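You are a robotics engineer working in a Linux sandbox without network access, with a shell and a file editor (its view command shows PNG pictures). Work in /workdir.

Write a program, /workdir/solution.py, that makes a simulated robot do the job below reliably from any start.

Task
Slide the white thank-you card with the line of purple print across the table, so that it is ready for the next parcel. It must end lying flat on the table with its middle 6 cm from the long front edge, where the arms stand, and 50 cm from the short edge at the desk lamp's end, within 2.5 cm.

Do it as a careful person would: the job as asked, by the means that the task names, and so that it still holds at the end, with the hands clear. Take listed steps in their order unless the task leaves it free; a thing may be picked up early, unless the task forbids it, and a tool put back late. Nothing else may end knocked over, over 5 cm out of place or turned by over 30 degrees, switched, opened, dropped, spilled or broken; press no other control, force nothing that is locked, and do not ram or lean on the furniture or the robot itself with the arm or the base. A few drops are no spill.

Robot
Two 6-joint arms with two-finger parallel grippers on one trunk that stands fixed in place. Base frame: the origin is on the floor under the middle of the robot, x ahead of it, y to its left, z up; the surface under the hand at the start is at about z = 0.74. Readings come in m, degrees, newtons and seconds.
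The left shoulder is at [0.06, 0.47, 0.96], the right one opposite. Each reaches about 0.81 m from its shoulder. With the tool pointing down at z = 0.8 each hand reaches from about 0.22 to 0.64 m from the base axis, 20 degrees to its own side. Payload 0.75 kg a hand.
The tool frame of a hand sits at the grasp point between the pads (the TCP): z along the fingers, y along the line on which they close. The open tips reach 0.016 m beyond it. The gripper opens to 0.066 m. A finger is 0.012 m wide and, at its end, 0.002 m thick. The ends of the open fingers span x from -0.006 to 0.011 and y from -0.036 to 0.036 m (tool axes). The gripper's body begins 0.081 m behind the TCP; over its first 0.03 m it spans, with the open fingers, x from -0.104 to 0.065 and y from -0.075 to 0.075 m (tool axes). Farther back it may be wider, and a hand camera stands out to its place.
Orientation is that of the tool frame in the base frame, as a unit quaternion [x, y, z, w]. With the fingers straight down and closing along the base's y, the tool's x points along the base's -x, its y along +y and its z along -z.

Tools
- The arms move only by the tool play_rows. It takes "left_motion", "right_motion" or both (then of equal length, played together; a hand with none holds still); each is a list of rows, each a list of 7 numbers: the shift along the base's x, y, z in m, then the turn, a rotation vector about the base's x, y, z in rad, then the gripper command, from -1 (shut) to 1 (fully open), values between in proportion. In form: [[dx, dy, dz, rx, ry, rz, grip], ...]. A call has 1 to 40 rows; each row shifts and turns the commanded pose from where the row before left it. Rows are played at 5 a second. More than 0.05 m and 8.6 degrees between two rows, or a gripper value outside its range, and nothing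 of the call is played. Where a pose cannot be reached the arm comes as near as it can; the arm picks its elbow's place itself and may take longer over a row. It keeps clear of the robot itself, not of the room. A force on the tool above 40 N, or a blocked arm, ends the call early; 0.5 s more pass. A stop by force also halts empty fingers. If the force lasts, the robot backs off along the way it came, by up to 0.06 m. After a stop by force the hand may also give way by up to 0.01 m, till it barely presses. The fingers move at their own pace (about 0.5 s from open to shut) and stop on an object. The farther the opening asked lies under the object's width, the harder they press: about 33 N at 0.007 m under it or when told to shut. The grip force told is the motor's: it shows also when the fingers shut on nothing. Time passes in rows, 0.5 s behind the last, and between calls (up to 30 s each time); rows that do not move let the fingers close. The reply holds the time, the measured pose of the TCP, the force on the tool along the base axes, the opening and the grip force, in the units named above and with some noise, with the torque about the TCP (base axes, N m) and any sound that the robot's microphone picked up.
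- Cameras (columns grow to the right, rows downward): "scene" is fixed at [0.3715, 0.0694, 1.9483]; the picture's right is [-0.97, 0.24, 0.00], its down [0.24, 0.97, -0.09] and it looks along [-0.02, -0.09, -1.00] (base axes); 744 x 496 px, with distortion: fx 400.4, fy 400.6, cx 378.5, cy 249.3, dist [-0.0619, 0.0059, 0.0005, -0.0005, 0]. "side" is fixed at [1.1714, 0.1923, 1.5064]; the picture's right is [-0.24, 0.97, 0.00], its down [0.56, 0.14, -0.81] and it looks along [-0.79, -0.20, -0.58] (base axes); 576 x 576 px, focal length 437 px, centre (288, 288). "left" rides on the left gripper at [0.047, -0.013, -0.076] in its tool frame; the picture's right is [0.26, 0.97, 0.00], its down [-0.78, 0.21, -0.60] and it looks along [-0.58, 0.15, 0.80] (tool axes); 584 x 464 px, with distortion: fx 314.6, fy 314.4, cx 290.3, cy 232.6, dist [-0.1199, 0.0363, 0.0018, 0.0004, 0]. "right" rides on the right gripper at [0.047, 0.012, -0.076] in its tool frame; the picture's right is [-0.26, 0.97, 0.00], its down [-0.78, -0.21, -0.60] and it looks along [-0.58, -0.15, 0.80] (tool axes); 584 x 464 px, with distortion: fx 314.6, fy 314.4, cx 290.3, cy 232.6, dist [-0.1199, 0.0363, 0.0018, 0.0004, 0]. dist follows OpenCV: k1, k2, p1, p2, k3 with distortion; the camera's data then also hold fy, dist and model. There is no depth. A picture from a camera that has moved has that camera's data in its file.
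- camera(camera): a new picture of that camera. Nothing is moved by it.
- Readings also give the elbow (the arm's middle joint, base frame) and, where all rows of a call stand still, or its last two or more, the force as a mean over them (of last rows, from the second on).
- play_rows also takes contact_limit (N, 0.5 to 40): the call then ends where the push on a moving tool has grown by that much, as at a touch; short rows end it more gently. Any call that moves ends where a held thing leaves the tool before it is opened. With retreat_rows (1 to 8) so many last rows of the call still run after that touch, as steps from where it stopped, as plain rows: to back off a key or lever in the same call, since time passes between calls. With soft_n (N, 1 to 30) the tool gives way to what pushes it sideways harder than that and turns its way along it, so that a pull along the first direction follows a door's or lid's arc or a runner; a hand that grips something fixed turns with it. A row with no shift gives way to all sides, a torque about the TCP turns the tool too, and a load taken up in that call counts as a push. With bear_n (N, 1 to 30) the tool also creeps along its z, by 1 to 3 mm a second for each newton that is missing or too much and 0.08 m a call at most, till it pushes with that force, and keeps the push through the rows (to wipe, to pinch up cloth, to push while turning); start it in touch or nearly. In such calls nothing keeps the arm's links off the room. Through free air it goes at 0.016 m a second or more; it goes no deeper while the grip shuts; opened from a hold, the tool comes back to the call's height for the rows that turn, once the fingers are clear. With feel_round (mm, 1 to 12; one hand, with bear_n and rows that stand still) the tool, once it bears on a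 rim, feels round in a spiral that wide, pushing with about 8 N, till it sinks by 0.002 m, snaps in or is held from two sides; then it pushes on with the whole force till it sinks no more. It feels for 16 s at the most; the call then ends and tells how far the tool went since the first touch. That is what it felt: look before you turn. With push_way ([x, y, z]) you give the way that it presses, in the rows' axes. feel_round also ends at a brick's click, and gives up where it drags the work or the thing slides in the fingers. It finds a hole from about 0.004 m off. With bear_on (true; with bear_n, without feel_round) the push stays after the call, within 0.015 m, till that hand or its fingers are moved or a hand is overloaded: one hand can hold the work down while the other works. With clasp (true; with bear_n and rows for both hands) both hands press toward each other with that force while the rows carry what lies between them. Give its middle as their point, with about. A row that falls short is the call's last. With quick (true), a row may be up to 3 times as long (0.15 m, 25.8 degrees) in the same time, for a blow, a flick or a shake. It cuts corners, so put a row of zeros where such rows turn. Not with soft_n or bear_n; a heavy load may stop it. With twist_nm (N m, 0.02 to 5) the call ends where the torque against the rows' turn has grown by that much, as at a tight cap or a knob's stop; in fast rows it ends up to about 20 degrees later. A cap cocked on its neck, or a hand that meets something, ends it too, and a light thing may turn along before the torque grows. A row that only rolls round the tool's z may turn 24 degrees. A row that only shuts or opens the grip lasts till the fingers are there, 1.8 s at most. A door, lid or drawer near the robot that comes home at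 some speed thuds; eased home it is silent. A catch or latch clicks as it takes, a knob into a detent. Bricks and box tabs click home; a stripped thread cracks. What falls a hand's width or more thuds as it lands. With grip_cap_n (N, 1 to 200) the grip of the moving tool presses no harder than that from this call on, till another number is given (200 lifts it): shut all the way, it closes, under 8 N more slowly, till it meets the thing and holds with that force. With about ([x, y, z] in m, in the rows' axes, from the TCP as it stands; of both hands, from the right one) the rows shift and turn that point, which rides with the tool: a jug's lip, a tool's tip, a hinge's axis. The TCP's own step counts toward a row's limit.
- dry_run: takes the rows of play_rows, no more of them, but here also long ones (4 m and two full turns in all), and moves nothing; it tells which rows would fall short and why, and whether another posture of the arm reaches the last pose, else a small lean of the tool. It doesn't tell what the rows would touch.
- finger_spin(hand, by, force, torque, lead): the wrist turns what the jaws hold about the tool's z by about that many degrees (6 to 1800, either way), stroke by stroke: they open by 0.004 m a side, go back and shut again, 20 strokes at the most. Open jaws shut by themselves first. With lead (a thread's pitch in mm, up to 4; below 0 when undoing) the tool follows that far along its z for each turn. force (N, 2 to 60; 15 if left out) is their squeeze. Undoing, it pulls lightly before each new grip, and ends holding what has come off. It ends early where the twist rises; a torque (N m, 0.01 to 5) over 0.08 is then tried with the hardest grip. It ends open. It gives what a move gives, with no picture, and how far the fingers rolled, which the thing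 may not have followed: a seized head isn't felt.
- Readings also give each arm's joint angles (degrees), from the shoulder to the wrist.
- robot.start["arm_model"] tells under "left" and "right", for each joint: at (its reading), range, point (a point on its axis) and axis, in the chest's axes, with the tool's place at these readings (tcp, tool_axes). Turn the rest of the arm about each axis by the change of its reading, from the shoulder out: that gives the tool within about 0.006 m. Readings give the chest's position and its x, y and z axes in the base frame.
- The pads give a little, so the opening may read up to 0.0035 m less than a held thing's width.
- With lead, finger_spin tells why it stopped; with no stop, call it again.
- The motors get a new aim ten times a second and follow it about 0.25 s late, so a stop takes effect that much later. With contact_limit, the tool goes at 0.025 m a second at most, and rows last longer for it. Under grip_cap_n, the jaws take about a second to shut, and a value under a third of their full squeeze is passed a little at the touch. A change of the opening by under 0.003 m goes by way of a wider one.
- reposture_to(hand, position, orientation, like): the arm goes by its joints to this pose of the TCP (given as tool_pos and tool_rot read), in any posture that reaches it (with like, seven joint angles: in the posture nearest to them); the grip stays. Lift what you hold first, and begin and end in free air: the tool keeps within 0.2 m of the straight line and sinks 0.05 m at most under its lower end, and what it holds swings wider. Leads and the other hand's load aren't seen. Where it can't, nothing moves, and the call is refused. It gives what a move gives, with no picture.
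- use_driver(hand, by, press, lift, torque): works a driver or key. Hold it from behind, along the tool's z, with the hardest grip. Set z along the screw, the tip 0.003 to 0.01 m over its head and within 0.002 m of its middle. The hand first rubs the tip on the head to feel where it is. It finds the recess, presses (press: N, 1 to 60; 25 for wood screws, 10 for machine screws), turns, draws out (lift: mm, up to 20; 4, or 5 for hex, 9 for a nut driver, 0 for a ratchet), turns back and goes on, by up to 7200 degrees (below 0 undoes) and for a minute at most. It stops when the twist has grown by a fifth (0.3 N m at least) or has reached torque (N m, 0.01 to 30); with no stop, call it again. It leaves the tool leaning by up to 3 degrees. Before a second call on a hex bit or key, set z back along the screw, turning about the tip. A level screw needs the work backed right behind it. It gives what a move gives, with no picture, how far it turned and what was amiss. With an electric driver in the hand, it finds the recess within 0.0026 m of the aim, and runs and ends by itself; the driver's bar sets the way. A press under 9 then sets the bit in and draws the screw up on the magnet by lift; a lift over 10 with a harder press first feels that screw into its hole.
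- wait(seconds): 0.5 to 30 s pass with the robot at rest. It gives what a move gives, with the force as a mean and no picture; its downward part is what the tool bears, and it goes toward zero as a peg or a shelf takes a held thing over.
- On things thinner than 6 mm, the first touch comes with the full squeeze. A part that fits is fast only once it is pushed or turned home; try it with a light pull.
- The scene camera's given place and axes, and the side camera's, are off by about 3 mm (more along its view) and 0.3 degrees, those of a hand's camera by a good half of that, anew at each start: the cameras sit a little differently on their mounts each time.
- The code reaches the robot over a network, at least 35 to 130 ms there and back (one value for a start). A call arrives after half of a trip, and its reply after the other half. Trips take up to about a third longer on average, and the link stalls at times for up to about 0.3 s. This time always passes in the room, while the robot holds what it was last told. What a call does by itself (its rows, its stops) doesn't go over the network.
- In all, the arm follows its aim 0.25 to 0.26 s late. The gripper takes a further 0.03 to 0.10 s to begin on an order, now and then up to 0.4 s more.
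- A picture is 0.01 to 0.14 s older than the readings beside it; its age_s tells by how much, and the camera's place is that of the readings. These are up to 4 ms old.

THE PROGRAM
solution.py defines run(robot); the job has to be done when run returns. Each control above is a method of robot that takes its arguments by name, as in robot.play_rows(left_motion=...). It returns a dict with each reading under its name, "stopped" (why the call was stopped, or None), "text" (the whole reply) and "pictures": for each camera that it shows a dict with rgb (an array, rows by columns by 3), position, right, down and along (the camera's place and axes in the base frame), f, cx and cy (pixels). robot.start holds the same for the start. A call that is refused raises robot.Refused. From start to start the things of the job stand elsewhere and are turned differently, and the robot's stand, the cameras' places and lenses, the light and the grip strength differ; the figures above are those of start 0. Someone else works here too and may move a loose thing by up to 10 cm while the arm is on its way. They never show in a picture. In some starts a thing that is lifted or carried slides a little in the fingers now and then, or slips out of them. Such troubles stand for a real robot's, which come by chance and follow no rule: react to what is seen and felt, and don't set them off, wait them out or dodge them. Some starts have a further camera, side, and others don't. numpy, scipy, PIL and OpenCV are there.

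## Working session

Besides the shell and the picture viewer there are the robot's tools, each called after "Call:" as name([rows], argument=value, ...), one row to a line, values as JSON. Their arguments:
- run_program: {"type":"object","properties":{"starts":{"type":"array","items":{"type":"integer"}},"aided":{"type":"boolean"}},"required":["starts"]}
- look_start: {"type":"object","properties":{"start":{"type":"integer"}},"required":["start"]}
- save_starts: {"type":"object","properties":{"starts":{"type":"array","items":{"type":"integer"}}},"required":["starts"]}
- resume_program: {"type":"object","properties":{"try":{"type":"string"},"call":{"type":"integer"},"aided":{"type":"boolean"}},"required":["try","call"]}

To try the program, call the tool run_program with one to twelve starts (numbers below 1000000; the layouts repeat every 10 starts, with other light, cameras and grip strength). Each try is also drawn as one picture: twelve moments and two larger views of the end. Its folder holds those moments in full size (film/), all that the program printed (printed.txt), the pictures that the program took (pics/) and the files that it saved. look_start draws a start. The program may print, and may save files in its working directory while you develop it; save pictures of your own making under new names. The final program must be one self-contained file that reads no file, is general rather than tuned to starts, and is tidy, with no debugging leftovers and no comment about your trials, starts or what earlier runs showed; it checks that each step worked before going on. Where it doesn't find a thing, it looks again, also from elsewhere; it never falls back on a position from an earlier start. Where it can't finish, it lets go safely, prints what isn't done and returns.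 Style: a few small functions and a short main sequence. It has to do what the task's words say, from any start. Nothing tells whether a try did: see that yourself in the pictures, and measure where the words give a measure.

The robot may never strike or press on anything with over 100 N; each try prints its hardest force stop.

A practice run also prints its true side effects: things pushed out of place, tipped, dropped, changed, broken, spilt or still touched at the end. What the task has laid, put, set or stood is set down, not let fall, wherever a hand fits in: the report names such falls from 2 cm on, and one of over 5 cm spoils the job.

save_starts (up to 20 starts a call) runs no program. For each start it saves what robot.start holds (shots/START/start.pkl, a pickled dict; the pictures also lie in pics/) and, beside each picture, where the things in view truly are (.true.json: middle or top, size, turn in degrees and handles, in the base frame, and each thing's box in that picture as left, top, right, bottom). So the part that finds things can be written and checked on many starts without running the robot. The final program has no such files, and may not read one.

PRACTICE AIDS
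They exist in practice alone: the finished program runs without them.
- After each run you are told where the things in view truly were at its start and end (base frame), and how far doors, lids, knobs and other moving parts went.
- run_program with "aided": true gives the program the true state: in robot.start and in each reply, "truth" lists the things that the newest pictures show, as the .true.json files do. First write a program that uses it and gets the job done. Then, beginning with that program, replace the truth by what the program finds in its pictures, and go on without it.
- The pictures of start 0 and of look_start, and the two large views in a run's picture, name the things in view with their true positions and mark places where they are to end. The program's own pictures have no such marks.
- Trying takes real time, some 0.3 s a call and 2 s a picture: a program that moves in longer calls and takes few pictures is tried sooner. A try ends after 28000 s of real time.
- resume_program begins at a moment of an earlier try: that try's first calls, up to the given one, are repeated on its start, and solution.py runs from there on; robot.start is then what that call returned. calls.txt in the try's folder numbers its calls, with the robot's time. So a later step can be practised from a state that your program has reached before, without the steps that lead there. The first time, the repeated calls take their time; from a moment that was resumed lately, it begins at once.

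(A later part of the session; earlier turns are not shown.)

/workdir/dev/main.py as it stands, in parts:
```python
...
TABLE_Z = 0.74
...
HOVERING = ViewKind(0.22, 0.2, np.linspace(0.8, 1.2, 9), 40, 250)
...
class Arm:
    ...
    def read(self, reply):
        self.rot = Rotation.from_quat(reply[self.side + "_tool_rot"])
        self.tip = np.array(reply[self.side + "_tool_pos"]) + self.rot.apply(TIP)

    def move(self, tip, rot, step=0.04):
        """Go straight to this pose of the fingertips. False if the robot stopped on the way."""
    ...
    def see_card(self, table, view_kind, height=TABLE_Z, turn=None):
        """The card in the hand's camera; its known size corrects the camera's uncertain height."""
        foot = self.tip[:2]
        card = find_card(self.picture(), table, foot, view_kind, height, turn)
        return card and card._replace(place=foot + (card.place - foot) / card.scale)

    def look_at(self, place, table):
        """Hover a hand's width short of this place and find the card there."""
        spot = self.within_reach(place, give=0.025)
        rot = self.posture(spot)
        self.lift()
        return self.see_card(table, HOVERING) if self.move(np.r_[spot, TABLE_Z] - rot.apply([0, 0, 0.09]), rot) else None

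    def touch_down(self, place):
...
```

Call:
run_program(starts=[700,701,702,703,704,705,706,707,708,709])

```text
start 700: the program ran to its end; ended at 62 s after 46 calls; force stops 0; side effects: none; picture: runs/011_start700/film.png
truly, at the start (base frame, m): order card middle [0.357, 0.093, 0.74], turned -90.0 degrees; front strip top [0.435, 0.0, 0.74], turned -90.0 degrees; ghost charm middle [0.591, -0.235, 0.741], turned -72.0 degrees; printed pumpkin middle [0.605, 0.18, 0.767], turned -90.0 degrees; bat charm middle [0.591, 0.102, 0.741], turned -80.0 degrees; spider charm middle [0.589, -0.045, 0.741], turned -102.0 degrees; rose charm middle [0.585, 0.055, 0.741], turned -50.0 degrees; postal scale tare button middle [0.614, 0.295, 0.759], slid to -0.0 (shut 0.0, open 0.002); candle charm middle [0.644, -0.241, 0.741], turned -120.0 degrees; key of the turntable middle [0.605, -0.35, 0.757], slid to -0.0 (shut 0.0, open 0.002); small ghost figurine middle [0.649, 0.237, 0.769], turned -78.0 degrees; moon charm middle [0.597, 0.003, 0.741], turned -110.0 degrees; marker pen middle [0.643, 0.056, 0.749], turned 4.0 degrees; rubber stamp middle [0.69, -0.09, 0.779], turned -90.0 degrees; marker pen cap middle [0.647, 0.002, 0.749], turned 4.0 degrees; power key of the postal scale middle [0.614, 0.405, 0.759], slid to -0.0 (shut 0.0, open 0.002)
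truly, at the end (base frame, m): order card middle [0.357, -0.072, 0.74], turned -92.0 degrees; front strip top [0.435, 0.0, 0.74], turned -90.0 degrees; power key of the postal scale middle [0.614, 0.405, 0.759], slid to -0.0 (shut 0.0, open 0.002); ghost charm middle [0.591, -0.235, 0.741], turned -72.0 degrees; postal scale tare button middle [0.614, 0.295, 0.759], slid to -0.0 (shut 0.0, open 0.002); key of the turntable middle [0.605, -0.35, 0.757], slid to -0.0 (shut 0.0, open 0.002); small coffin box lid middle [0.635, 0.511, 0.772], turned -90.0 degrees; small coffin box middle [0.635, 0.511, 0.755], turned -90.0 degrees
truly, parts that move: postal scale tare button slides from 0 (shut) to 2 (open) mm: -0 at the start, -0 to -0 on the way, -0 at the end; key of the turntable slides from 0 (shut) to 2 (open) mm: -0 at the start, -0 to -0 on the way, -0 at the end; power key of the postal scale slides from 0 (shut) to 2 (open) mm: -0 at the start, -0 to -0 on the way, -0 at the end; turntable plate turns from 0 (shut) to 360 (open) degrees: -0 at the start, -0 to -0 on the way, -0 at the end
Done: the card lies at its goal and the hands are clear.

start 701: the program ran to its end; ended at 32 s after 23 calls; force stops 0; side effects: none; picture: runs/011_start701/film.png
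truly, at the start (base frame, m): order card middle [0.519, -0.039, 0.74], turned -90.0 degrees; front strip top [0.435, -0.05, 0.74], turned -90.0 degrees; ghost charm middle [0.591, -0.285, 0.741], turned -72.0 degrees; bat charm middle [0.591, 0.052, 0.741], turned -80.0 degrees; key of the turntable middle [0.605, -0.4, 0.757], slid to -0.0 (shut 0.0, open 0.002); rose charm middle [0.585, 0.005, 0.741], turned -50.0 degrees; printed pumpkin middle [0.605, 0.13, 0.767], turned -90.0 degrees; candle charm middle [0.644, -0.291, 0.741], turned -120.0 degrees; moon charm middle [0.597, -0.047, 0.741], turned -110.0 degrees; spider charm middle [0.589, -0.095, 0.741], turned -102.0 degrees; marker pen middle [0.643, 0.006, 0.749], turned 4.0 degrees; postal scale tare button middle [0.614, 0.245, 0.759], slid to -0.0 (shut 0.0, open 0.002); small ghost figurine middle [0.649, 0.187, 0.769], turned -78.0 degrees; marker pen cap middle [0.647, -0.048, 0.749], turned 4.0 degrees; rubber stamp middle [0.69, -0.14, 0.779], turned -90.0 degrees; turntable plate middle [0.7, -0.4, 0.771], turned to -0.0 degrees (shut 0.0, open 360.0)
truly, at the end (base frame, m): order card middle [0.365, -0.112, 0.74], turned -90.0 degrees; front strip top [0.435, -0.05, 0.74], turned -90.0 degrees; power key of the postal scale middle [0.614, 0.355, 0.759], slid to -0.0 (shut 0.0, open 0.002); ghost charm middle [0.591, -0.285, 0.741], turned -72.0 degrees; small coffin box lid middle [0.635, 0.461, 0.772], turned -90.0 degrees; key of the turntable middle [0.605, -0.4, 0.757], slid to -0.0 (shut 0.0, open 0.002); small coffin box middle [0.635, 0.461, 0.755], turned -90.0 degrees; postal scale tare button middle [0.614, 0.245, 0.759], slid to -0.0 (shut 0.0, open 0.002); right dust flap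 of the large white mailer box middle [0.637, 0.623, 0.844], turned to 125.0 degrees (shut 0.0, open 200.0)
truly, parts that move: key of the turntable slides from 0 (shut) to 2 (open) mm: -0 at the start, -0 to -0 on the way, -0 at the end; postal scale tare button slides from 0 (shut) to 2 (open) mm: -0 at the start, -0 to -0 on the way, -0 at the end; turntable plate turns from 0 (shut) to 360 (open) degrees: -0 at the start, -0 to -0 on the way, -0 at the end; power key of the postal scale slides from 0 (shut) to 2 (open) mm: -0 at the start, -0 to -0 on the way, -0 at the end; right dust flap of the large white mailer box turns from 0 (shut) to 200 (open) degrees: 125 at the start, 125 to 125 on the way, 125 at the end; print key of the label printer slides from 0 (shut) to 2 (open) mm: -0 at the start, -0 to -0 on the way, -0 at the end
Done: the card lies at its goal and the hands are clear.

start 702: the program ran to its end; ended at 30 s after 25 calls; force stops 0; side effects: none; picture: runs/011_start702/film.png
truly, at the start (base frame, m): order card middle [0.494, -0.057, 0.74], turned -90.0 degrees; front strip top [0.485, -0.05, 0.74], turned -90.0 degrees; bat charm middle [0.641, 0.052, 0.741], turned -80.0 degrees; rose charm middle [0.635, 0.005, 0.741], turned -50.0 degrees; printed pumpkin middle [0.655, 0.13, 0.767], turned -90.0 degrees; moon charm middle [0.647, -0.047, 0.741], turned -110.0 degrees; spider charm middle [0.639, -0.095, 0.741], turned -102.0 degrees; marker pen middle [0.693, 0.006, 0.749], turned 4.0 degrees; postal scale tare button middle [0.664, 0.245, 0.759], slid to -0.0 (shut 0.0, open 0.002); small ghost figurine middle [0.699, 0.187, 0.769], turned -78.0 degrees; marker pen cap middle [0.697, -0.048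, 0.749], turned 4.0 degrees; ghost charm middle [0.641, -0.285, 0.741], turned -72.0 degrees; broken-off print support middle [0.754, 0.14, 0.749], turned -90.0 degrees; key of the turntable middle [0.655, -0.4, 0.757], slid to -0.0 (shut 0.0, open 0.002); scrap tin middle [0.77, 0.14, 0.765], turned -90.0 degrees; broken-off print support middle [0.77, 0.14, 0.749], turned -90.0 degrees
truly, at the end (base frame, m): order card middle [0.409, -0.114, 0.74], turned -88.0 degrees; front strip top [0.485, -0.05, 0.74], turned -90.0 degrees
truly, parts that move: postal scale tare button slides from 0 (shut) to 2 (open) mm: -0 at the start, -0 to -0 on the way, -0 at the end; key of the turntable slides from 0 (shut) to 2 (open) mm: -0 at the start, -0 to -0 on the way, -0 at the end; power key of the postal scale slides from 0 (shut) to 2 (open) mm: -0 at the start, -0 to -0 on the way, -0 at the end
Done: the card lies at its goal and the hands are clear.

start 703: the program ran to its end; ended at 37 s after 26 calls; force stops 0; side effects: none; picture: runs/011_start703/film.png
truly, at the start (base frame, m): order card middle [0.515, 0.063, 0.74], turned -90.0 degrees; front strip top [0.485, 0.0, 0.74], turned -90.0 degrees; bat charm middle [0.641, 0.103, 0.741], turned -80.0 degrees; printed pumpkin middle [0.655, 0.18, 0.767], turned -90.0 degrees; rose charm middle [0.635, 0.055, 0.741], turned -50.0 degrees; spider charm middle [0.639, -0.044, 0.741], turned -102.0 degrees; ghost charm middle [0.641, -0.235, 0.741], turned -72.0 degrees; moon charm middle [0.647, 0.003, 0.741], turned -110.0 degrees; postal scale tare button middle [0.664, 0.295, 0.759], slid to -0.0 (shut 0.0, open 0.002); marker pen middle [0.693, 0.056, 0.749], turned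 4.0 degrees; small ghost figurine middle [0.699, 0.237, 0.769], turned -78.0 degrees; candle charm middle [0.694, -0.241, 0.741], turned -120.0 degrees; marker pen cap middle [0.697, 0.002, 0.749], turned 4.0 degrees; key of the turntable middle [0.655, -0.35, 0.757], slid to -0.0 (shut 0.0, open 0.002); rubber stamp middle [0.74, -0.09, 0.779], turned -90.0 degrees; broken-off print support middle [0.754, 0.19, 0.749], turned -90.0 degrees
truly, at the end (base frame, m): order card middle [0.423, -0.065, 0.74], turned -92.0 degrees; front strip top [0.485, 0.0, 0.74], turned -90.0 degrees; power key of the postal scale middle [0.664, 0.405, 0.759], slid to -0.0 (shut 0.0, open 0.002)
truly, parts that move: postal scale tare button slides from 0 (shut) to 2 (open) mm: -0 at the start, -0 to -0 on the way, -0 at the end; key of the turntable slides from 0 (shut) to 2 (open) mm: -0 at the start, -0 to -0 on the way, -0 at the end; power key of the postal scale slides from 0 (shut) to 2 (open) mm: -0 at the start, -0 to -0 on the way, -0 at the end
Done: the card lies at its goal and the hands are clear.

start 704: the program ran to its end; ended at 35 s after 25 calls; force stops 0; side effects: none; picture: runs/011_start704/film.png
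truly, at the start (base frame, m): order card middle [0.511, 0.063, 0.74], turned -90.0 degrees; front strip top [0.435, 0.0, 0.74], turned -90.0 degrees; ghost charm middle [0.591, -0.235, 0.741], turned -72.0 degrees; candle charm middle [0.644, -0.241, 0.741], turned -120.0 degrees; key of the turntable middle [0.605, -0.35, 0.757], slid to -0.0 (shut 0.0, open 0.002); spider charm middle [0.589, -0.045, 0.741], turned -102.0 degrees; rubber stamp middle [0.69, -0.09, 0.779], turned -90.0 degrees; ink pad middle [0.719, -0.208, 0.747], turned -90.0 degrees; turntable plate middle [0.7, -0.35, 0.771], turned to -0.0 degrees (shut 0.0, open 360.0); moon charm middle [0.597, 0.003, 0.741], turned -110.0 degrees; display turntable middle [0.682, -0.35, 0.753], turned -90.0 degrees; marker pen cap middle [0.647, 0.002, 0.749], turned 4.0 degrees; rose charm middle [0.585, 0.055, 0.741], turned -50.0 degrees; small ghost figurine middle [0.784, -0.122, 0.769], turned -115.0 degrees; ink pad lid middle [0.791, -0.208, 0.742], turned to 180.0 degrees (shut 0.0, open 180.0); marker pen middle [0.643, 0.056, 0.749], turned 4.0 degrees
truly, at the end (base frame, m): order card middle [0.369, -0.062, 0.74], turned -93.0 degrees; front strip top [0.435, 0.0, 0.74], turned -90.0 degrees; power key of the postal scale middle [0.614, 0.405, 0.759], slid to -0.0 (shut 0.0, open 0.002); ghost charm middle [0.591, -0.235, 0.741], turned -72.0 degrees; key of the turntable middle [0.605, -0.35, 0.757], slid to -0.0 (shut 0.0, open 0.002); postal scale tare button middle [0.614, 0.295, 0.759], slid to -0.0 (shut 0.0, open 0.002); small coffin box lid middle [0.635, 0.511, 0.772], turned -90.0 degrees; small coffin box middle [0.635, 0.511, 0.755], turned -90.0 degrees
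truly, parts that move: key of the turntable slides from 0 (shut) to 2 (open) mm: -0 at the start, -0 to -0 on the way, -0 at the end; turntable plate turns from 0 (shut) to 360 (open) degrees: -0 at the start, -0 to -0 on the way, -0 at the end; ink pad lid turns from 0 (shut) to 180 (open) degrees: 180 at the start, 180 to 180 on the way, 180 at the end; power key of the postal scale slides from 0 (shut) to 2 (open) mm: -0 at the start, -0 to -0 on the way, -0 at the end; postal scale tare button slides from 0 (shut) to 2 (open) mm: -0 at the start, -0 to -0 on the way, -0 at the end
Done: the card lies at its goal and the hands are clear.

start 705: the program ran to its end; ended at 61 s after 45 calls; force stops 0; side effects: none; picture: runs/011_start705/film.png
truly, at the start (base frame, m): order card middle [0.394, 0.104, 0.74], turned -90.0 degrees; front strip top [0.435, 0.0, 0.74], turned -90.0 degrees; printed pumpkin middle [0.605, 0.18, 0.767], turned -90.0 degrees; bat charm middle [0.591, 0.103, 0.741], turned -80.0 degrees; rose charm middle [0.585, 0.055, 0.741], turned -50.0 degrees; postal scale tare button middle [0.614, 0.295, 0.759], slid to -0.0 (shut 0.0, open 0.002); small ghost figurine middle [0.649, 0.237, 0.769], turned -78.0 degrees; moon charm middle [0.597, 0.003, 0.741], turned -110.0 degrees; marker pen middle [0.643, 0.056, 0.749], turned 4.0 degrees; power key of the postal scale middle [0.614, 0.405, 0.759], slid to -0.0 (shut 0.0, open 0.002); spider charm middle [0.589, -0.044, 0.741], turned -102.0 degrees; marker pen cap middle [0.647, 0.002, 0.749], turned 4.0 degrees; broken-off print support middle [0.704, 0.19, 0.749], turned -90.0 degrees; ghost charm middle [0.591, -0.235, 0.741], turned -72.0 degrees; scrap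 tin middle [0.72, 0.19, 0.765], turned -90.0 degrees; broken-off print support middle [0.72, 0.19, 0.749], turned -90.0 degrees
truly, at the end (base frame, m): order card middle [0.367, -0.059, 0.74], turned -91.0 degrees; front strip top [0.435, 0.0, 0.74], turned -90.0 degrees; power key of the postal scale middle [0.614, 0.405, 0.759], slid to -0.0 (shut 0.0, open 0.002); ghost charm middle [0.591, -0.235, 0.741], turned -72.0 degrees; key of the turntable middle [0.605, -0.35, 0.757], slid to -0.0 (shut 0.0, open 0.002); postal scale tare button middle [0.614, 0.295, 0.759], slid to -0.0 (shut 0.0, open 0.002); small coffin box lid middle [0.635, 0.511, 0.772], turned -90.0 degrees; small coffin box middle [0.635, 0.511, 0.755], turned -90.0 degrees
truly, parts that move: postal scale tare button slides from 0 (shut) to 2 (open) mm: -0 at the start, -0 to -0 on the way, -0 at the end; power key of the postal scale slides from 0 (shut) to 2 (open) mm: -0 at the start, -0 to -0 on the way, -0 at the end; key of the turntable slides from 0 (shut) to 2 (open) mm: -0 at the start, -0 to -0 on the way, -0 at the end
Done: the card lies at its goal and the hands are clear.

start 706: the program ran to its end; ended at 33 s after 26 calls; force stops 0; side effects: none; picture: runs/011_start706/film.png
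truly, at the start (base frame, m): order card middle [0.457, 0.032, 0.74], turned -90.0 degrees; front strip top [0.435, 0.05, 0.74], turned -90.0 degrees; ghost charm middle [0.591, -0.185, 0.741], turned -72.0 degrees; bat charm middle [0.591, 0.152, 0.741], turned -80.0 degrees; rose charm middle [0.585, 0.105, 0.741], turned -50.0 degrees; printed pumpkin middle [0.605, 0.23, 0.767], turned -90.0 degrees; moon charm middle [0.597, 0.053, 0.741], turned -110.0 degrees; key of the turntable middle [0.605, -0.3, 0.757], slid to -0.0 (shut 0.0, open 0.002); spider charm middle [0.589, 0.005, 0.741], turned -102.0 degrees; candle charm middle [0.644, -0.191, 0.741], turned -120.0 degrees; marker pen middle [0.643, 0.106, 0.749], turned 4.0 degrees; small ghost figurine middle [0.649, 0.287, 0.769], turned -78.0 degrees; postal scale tare button middle [0.614, 0.345, 0.759], slid to -0.0 (shut 0.0, open 0.002); marker pen cap middle [0.647, 0.052, 0.749], turned 4.0 degrees; rubber stamp middle [0.69, -0.04, 0.779], turned -90.0 degrees; ink pad middle [0.719, -0.158, 0.747], turned -90.0 degrees
truly, at the end (base frame, m): order card middle [0.36, -0.016, 0.74], turned -90.0 degrees; front strip top [0.435, 0.05, 0.74], turned -90.0 degrees; postal scale tare button middle [0.614, 0.345, 0.759], slid to -0.0 (shut 0.0, open 0.002); power key of the postal scale middle [0.614, 0.455, 0.759], slid to -0.0 (shut 0.0, open 0.002); key of the turntable middle [0.605, -0.3, 0.757], slid to -0.0 (shut 0.0, open 0.002); ghost charm middle [0.591, -0.185, 0.741], turned -72.0 degrees; printed pumpkin middle [0.605, 0.23, 0.767], turned -90.0 degrees; small coffin box lid middle [0.635, 0.561, 0.772], turned -90.0 degrees; small ghost figurine middle [0.649, 0.287, 0.769],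 turned -78.0 degrees
truly, parts that move: key of the turntable slides from 0 (shut) to 2 (open) mm: -0 at the start, -0 to -0 on the way, -0 at the end; postal scale tare button slides from 0 (shut) to 2 (open) mm: -0 at the start, -0 to -0 on the way, -0 at the end; turntable plate turns from 0 (shut) to 360 (open) degrees: -0 at the start, -0 to -0 on the way, -0 at the end; power key of the postal scale slides from 0 (shut) to 2 (open) mm: -0 at the start, -0 to -0 on the way, -0 at the end
Done: the card lies at its goal and the hands are clear.

start 707: the program ran to its end; ended at 54 s after 42 calls; force stops 0; side effects: none; picture: runs/011_start707/film.png
truly, at the start (base frame, m): order card middle [0.564, -0.047, 0.74], turned -90.0 degrees; front strip top [0.535, -0.05, 0.74], turned -90.0 degrees; ghost charm middle [0.691, -0.285, 0.741], turned -72.0 degrees; key of the turntable middle [0.705, -0.4, 0.757], slid to -0.0 (shut 0.0, open 0.002); spider charm middle [0.689, -0.094, 0.741], turned -102.0 degrees; candle charm middle [0.744, -0.291, 0.741], turned -120.0 degrees; moon charm middle [0.697, -0.047, 0.741], turned -110.0 degrees; bat charm middle [0.691, 0.053, 0.741], turned -80.0 degrees; rose charm middle [0.685, 0.005, 0.741], turned -50.0 degrees; printed pumpkin middle [0.705, 0.13, 0.767], turned -90.0 degrees; rubber stamp middle [0.79, -0.14, 0.779], turned -90.0 degrees; marker pen cap middle [0.747, -0.048, 0.749], turned 4.0 degrees; turntable plate middle [0.8, -0.4, 0.771], turned to -0.0 degrees (shut 0.0, open 360.0)
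truly, at the end (base frame, m): order card middle [0.461, -0.115, 0.74], turned -95.0 degrees; front strip top [0.535, -0.05, 0.74], turned -90.0 degrees
truly, parts that move: key of the turntable slides from 0 (shut) to 2 (open) mm: -0 at the start, -0 to -0 on the way, -0 at the end; turntable plate turns from 0 (shut) to 360 (open) degrees: -0 at the start, -0 to -0 on the way, -0 at the end; postal scale tare button slides from 0 (shut) to 2 (open) mm: -0 at the start, -0 to -0 on the way, -0 at the end
Done: the card lies at its goal and the hands are clear.

start 708: the program ran to its end; ended at 35 s after 25 calls; force stops 0; side effects: none; picture: runs/011_start708/film.png
truly, at the start (base frame, m): order card middle [0.571, 0.013, 0.74], turned -90.0 degrees; front strip top [0.535, 0.05, 0.74], turned -90.0 degrees; rose charm middle [0.685, 0.105, 0.741], turned -50.0 degrees; bat charm middle [0.691, 0.152, 0.741], turned -80.0 degrees; ghost charm middle [0.691, -0.185, 0.741], turned -72.0 degrees; printed pumpkin middle [0.705, 0.23, 0.767], turned -90.0 degrees; moon charm middle [0.697, 0.053, 0.741], turned -110.0 degrees; spider charm middle [0.689, 0.005, 0.741], turned -102.0 degrees; key of the turntable middle [0.705, -0.3, 0.757], slid to -0.0 (shut 0.0, open 0.002); marker pen middle [0.743, 0.106, 0.749], turned 4.0 degrees; marker pen cap middle [0.747, 0.052, 0.749], turned 4.0 degrees; candle charm middle [0.744, -0.191, 0.741], turned -120.0 degrees; postal scale tare button middle [0.714, 0.345, 0.759], slid to -0.0 (shut 0.0, open 0.002); small ghost figurine middle [0.749, 0.287, 0.769], turned -78.0 degrees
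truly, at the end (base frame, m): order card middle [0.465, -0.021, 0.74], turned -90.0 degrees; front strip top [0.535, 0.05, 0.74], turned -90.0 degrees
truly, parts that move: key of the turntable slides from 0 (shut) to 2 (open) mm: -0 at the start, -0 to -0 on the way, -0 at the end; postal scale tare button slides from 0 (shut) to 2 (open) mm: -0 at the start, -0 to -0 on the way, -0 at the end
Done: the card lies at its goal and the hands are clear.

start 709: the program ran to its end; ended at 59 s after 42 calls; force stops 0; side effects: none; picture: runs/011_start709/film.png
truly, at the start (base frame, m): order card middle [0.536, 0.17, 0.74], turned -90.0 degrees; front strip top [0.485, 0.05, 0.74], turned -90.0 degrees; ghost charm middle [0.641, -0.185, 0.741], turned -72.0 degrees; spider charm middle [0.639, 0.005, 0.741], turned -102.0 degrees; printed pumpkin middle [0.655, 0.23, 0.767], turned -90.0 degrees; moon charm middle [0.647, 0.053, 0.741], turned -110.0 degrees; postal scale tare button middle [0.664, 0.345, 0.759], slid to -0.0 (shut 0.0, open 0.002); bat charm middle [0.641, 0.152, 0.741], turned -80.0 degrees; candle charm middle [0.694, -0.191, 0.741], turned -120.0 degrees; key of the turntable middle [0.655, -0.3, 0.757], slid to -0.0 (shut 0.0, open 0.002); rose charm middle [0.635, 0.105, 0.741], turned -50.0 degrees; small ghost figurine middle [0.699, 0.287, 0.769], turned -78.0 degrees; rubber stamp middle [0.74, -0.04, 0.779], turned -90.0 degrees; marker pen cap middle [0.697, 0.052, 0.749], turned 4.0 degrees; power key of the postal scale middle [0.664, 0.455, 0.759], slid to -0.0 (shut 0.0, open 0.002); marker pen middle [0.693, 0.106, 0.749], turned 4.0 degrees
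truly, at the end (base frame, m): order card middle [0.412, -0.019, 0.74], turned -92.0 degrees; front strip top [0.485, 0.05, 0.74], turned -90.0 degrees; postal scale tare button middle [0.664, 0.345, 0.759], slid to -0.0 (shut 0.0, open 0.002); power key of the postal scale middle [0.664, 0.455, 0.759], slid to -0.0 (shut 0.0, open 0.002)
truly, parts that move: postal scale tare button slides from 0 (shut) to 2 (open) mm: -0 at the start, -0 to -0 on the way, -0 at the end; key of the turntable slides from 0 (shut) to 2 (open) mm: -0 at the start, -0 to -0 on the way, -0 at the end; power key of the postal scale slides from 0 (shut) to 2 (open) mm: -0 at the start, -0 to -0 on the way, -0 at the end; turntable plate turns from 0 (shut) to 360 (open) degrees: -0 at the start, -0 to -0 on the way, -0 at the end
Done: the card lies at its goal and the hands are clear.
```

View /workdir/runs/011_start703/film.png

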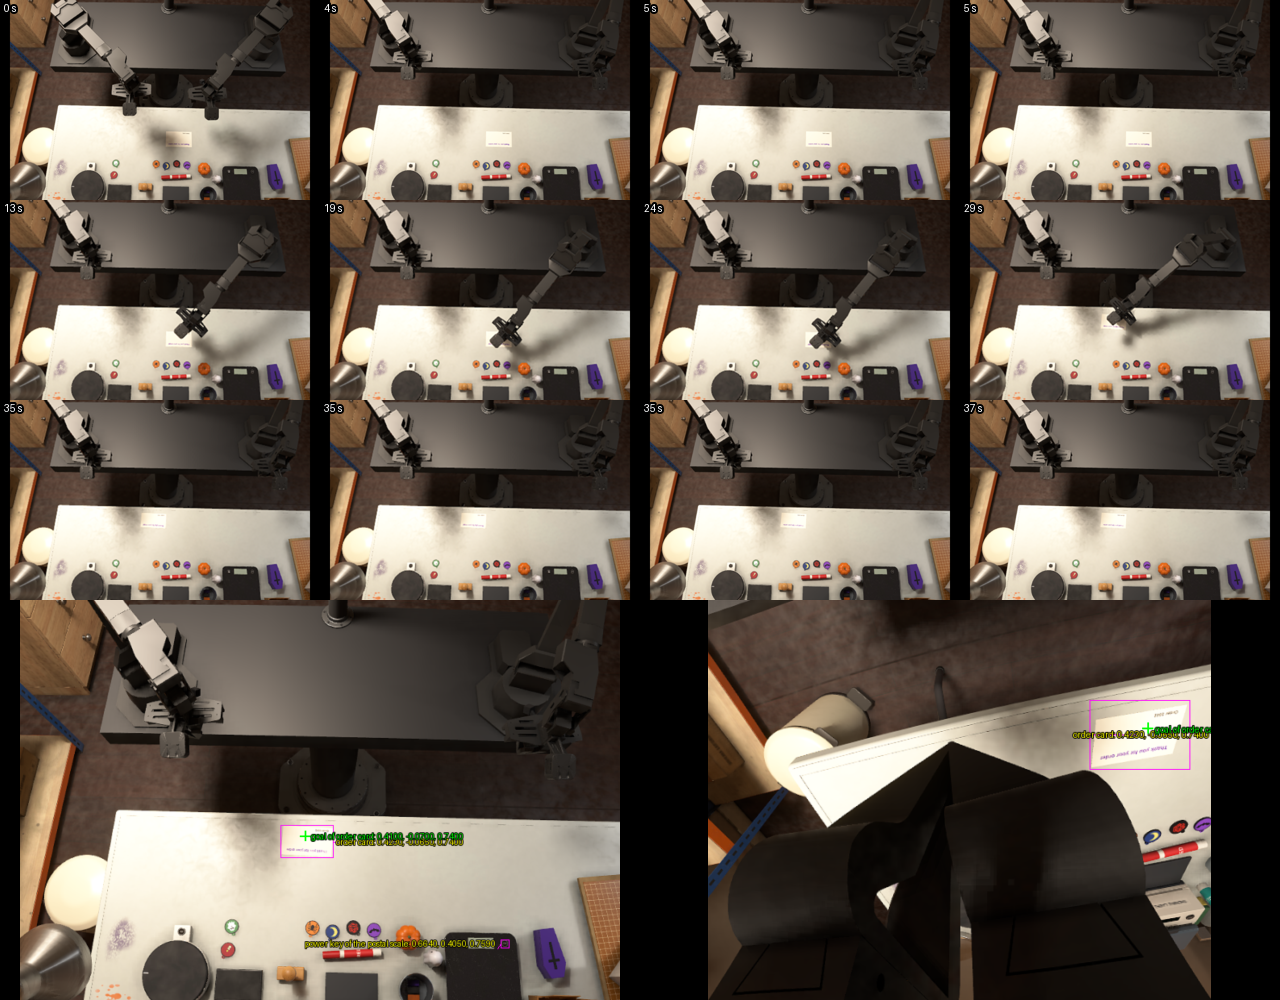

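View /workdir/runs/011_start700/film.png

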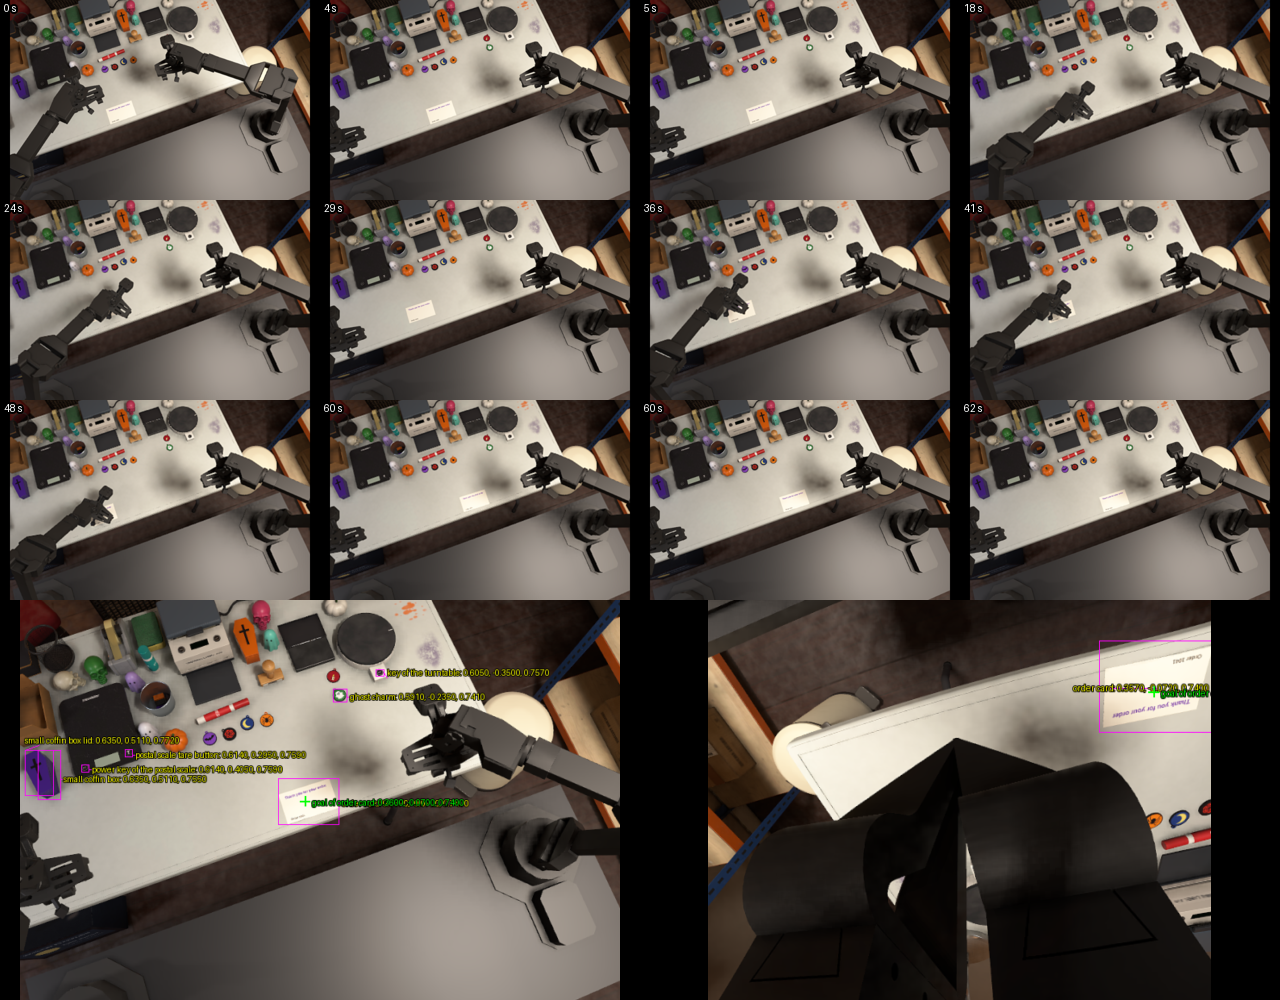

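```bash
cd /workdir; for d in runs/011_start70*; do echo "$d: $(ls $d/pics | grep png | sed 's/.png//' | tr '\n' ' ')"; done; cut -c1-150 runs/011_start700/calls.txt
```

```text
runs/011_start700: 000_left 000_right 000_scene 000_side 003_scene 004_side 005_scene 006_side 009_left 021_left 025_left 027_scene 028_side 031_left 043_left 053_scene 054_side 
runs/011_start701: 000_left 000_right 000_scene 000_side 003_scene 004_side 005_scene 006_side 009_right 018_right 025_scene 026_side 
runs/011_start702: 000_left 000_right 000_scene 000_side 003_scene 004_side 005_scene 006_side 009_right 020_right 028_scene 029_side 
runs/011_start703: 000_left 000_right 000_scene 000_side 003_scene 004_side 005_scene 006_side 009_left 021_left 030_scene 031_side 
runs/011_start704: 000_left 000_right 000_scene 000_side 003_scene 004_side 005_scene 006_side 009_left 020_left 028_scene 029_side 
runs/011_start705: 000_left 000_right 000_scene 000_side 003_scene 004_side 005_scene 006_side 009_left 022_left 025_left 028_scene 029_side 032_left 043_left 053_scene 054_side 
runs/011_start706: 000_left 000_right 000_scene 000_side 003_scene 004_side 005_scene 006_side 009_left 020_left 029_scene 030_side 
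runs/011_start707: 000_left 000_right 000_scene 000_side 003_scene 004_side 005_scene 006_side 009_right 020_right 024_right 026_scene 027_side 030_right 040_right 047_scene 048_side 
runs/011_start708: 000_left 000_right 000_scene 000_side 003_scene 004_side 005_scene 006_side 009_left 020_left 028_scene 029_side 
runs/011_start709: 000_left 000_right 000_scene 000_side 003_scene 004_side 005_scene 006_side 009_left 019_left 027_scene 028_side 031_left 041_left 049_scene 050_side 
1 1.8 s play_rows
2 3.5 s play_rows
3 3.6 s camera
4 3.8 s camera
5 5.0 s camera
6 7.4 s camera
7 12.1 s play_rows
8 12.2 s camera
9 15.1 s play_rows
10 15.9 s play_rows
11 16.8 s play_rows
12 17.6 s play_rows
13 18.4 s play_rows
14 19.2 s play_rows
15 20.0 s play_rows
16 20.9 s play_rows
17 21.7 s play_rows
18 22.5 s play_rows
19 22.6 s camera
20 24.0 s play_rows
21 24.8 s play_rows
22 24.9 s camera
23 28.8 s play_rows
24 28.9 s camera
25 31.2 s camera
26 35.6 s play_rows
27 35.7 s camera
28 38.6 s play_rows
29 39.4 s play_rows
30 40.2 s play_rows
31 41.0 s play_rows
32 41.9 s play_rows
33 42.7 s play_rows
34 43.5 s play_rows
35 44.3 s play_rows
36 45.1 s play_rows
37 46.0 s play_rows
38 46.1 s camera
39 47.9 s play_rows
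40 53.5 s play_rows
41 54.3 s play_rows
42 55.1 s play_rows
43 56.1 s play_rows
44 59.5 s play_rows
45 59.6 s camera
46 61.8 s camera
```

```bash
cd /workdir; python3 - <<'EOF'
s=open('dev/main.py').read()
old='''        return self.see_card(table, HOVERING) if self.move(np.r_[spot, TABLE_Z] - rot.apply([0, 0, 0.09]), rot) else None
'''
new='''        arrived = self.move(np.r_[spot, TABLE_Z] - rot.apply([0, 0, 0.09]), rot)
        return self.see_card(table, HOVERING) if arrived else None
'''
assert old in s
s=s.replace(old,new)
open('dev/main.py','w').write(s)
open('solution.py','w').write(s+'''

_run, _overview = run, overview


def overview(robot, tables):
    result = _overview(robot, tables)
    print("DBG", list(tables), result and np.round(result.place, 3), result and np.round(result.shift, 3))
    return result


def run(robot):
    robot.start["pictures"].pop("side", None)
    _run(robot)
''')
EOF
python3 -c "import solution"
```

```text
(no output)
```

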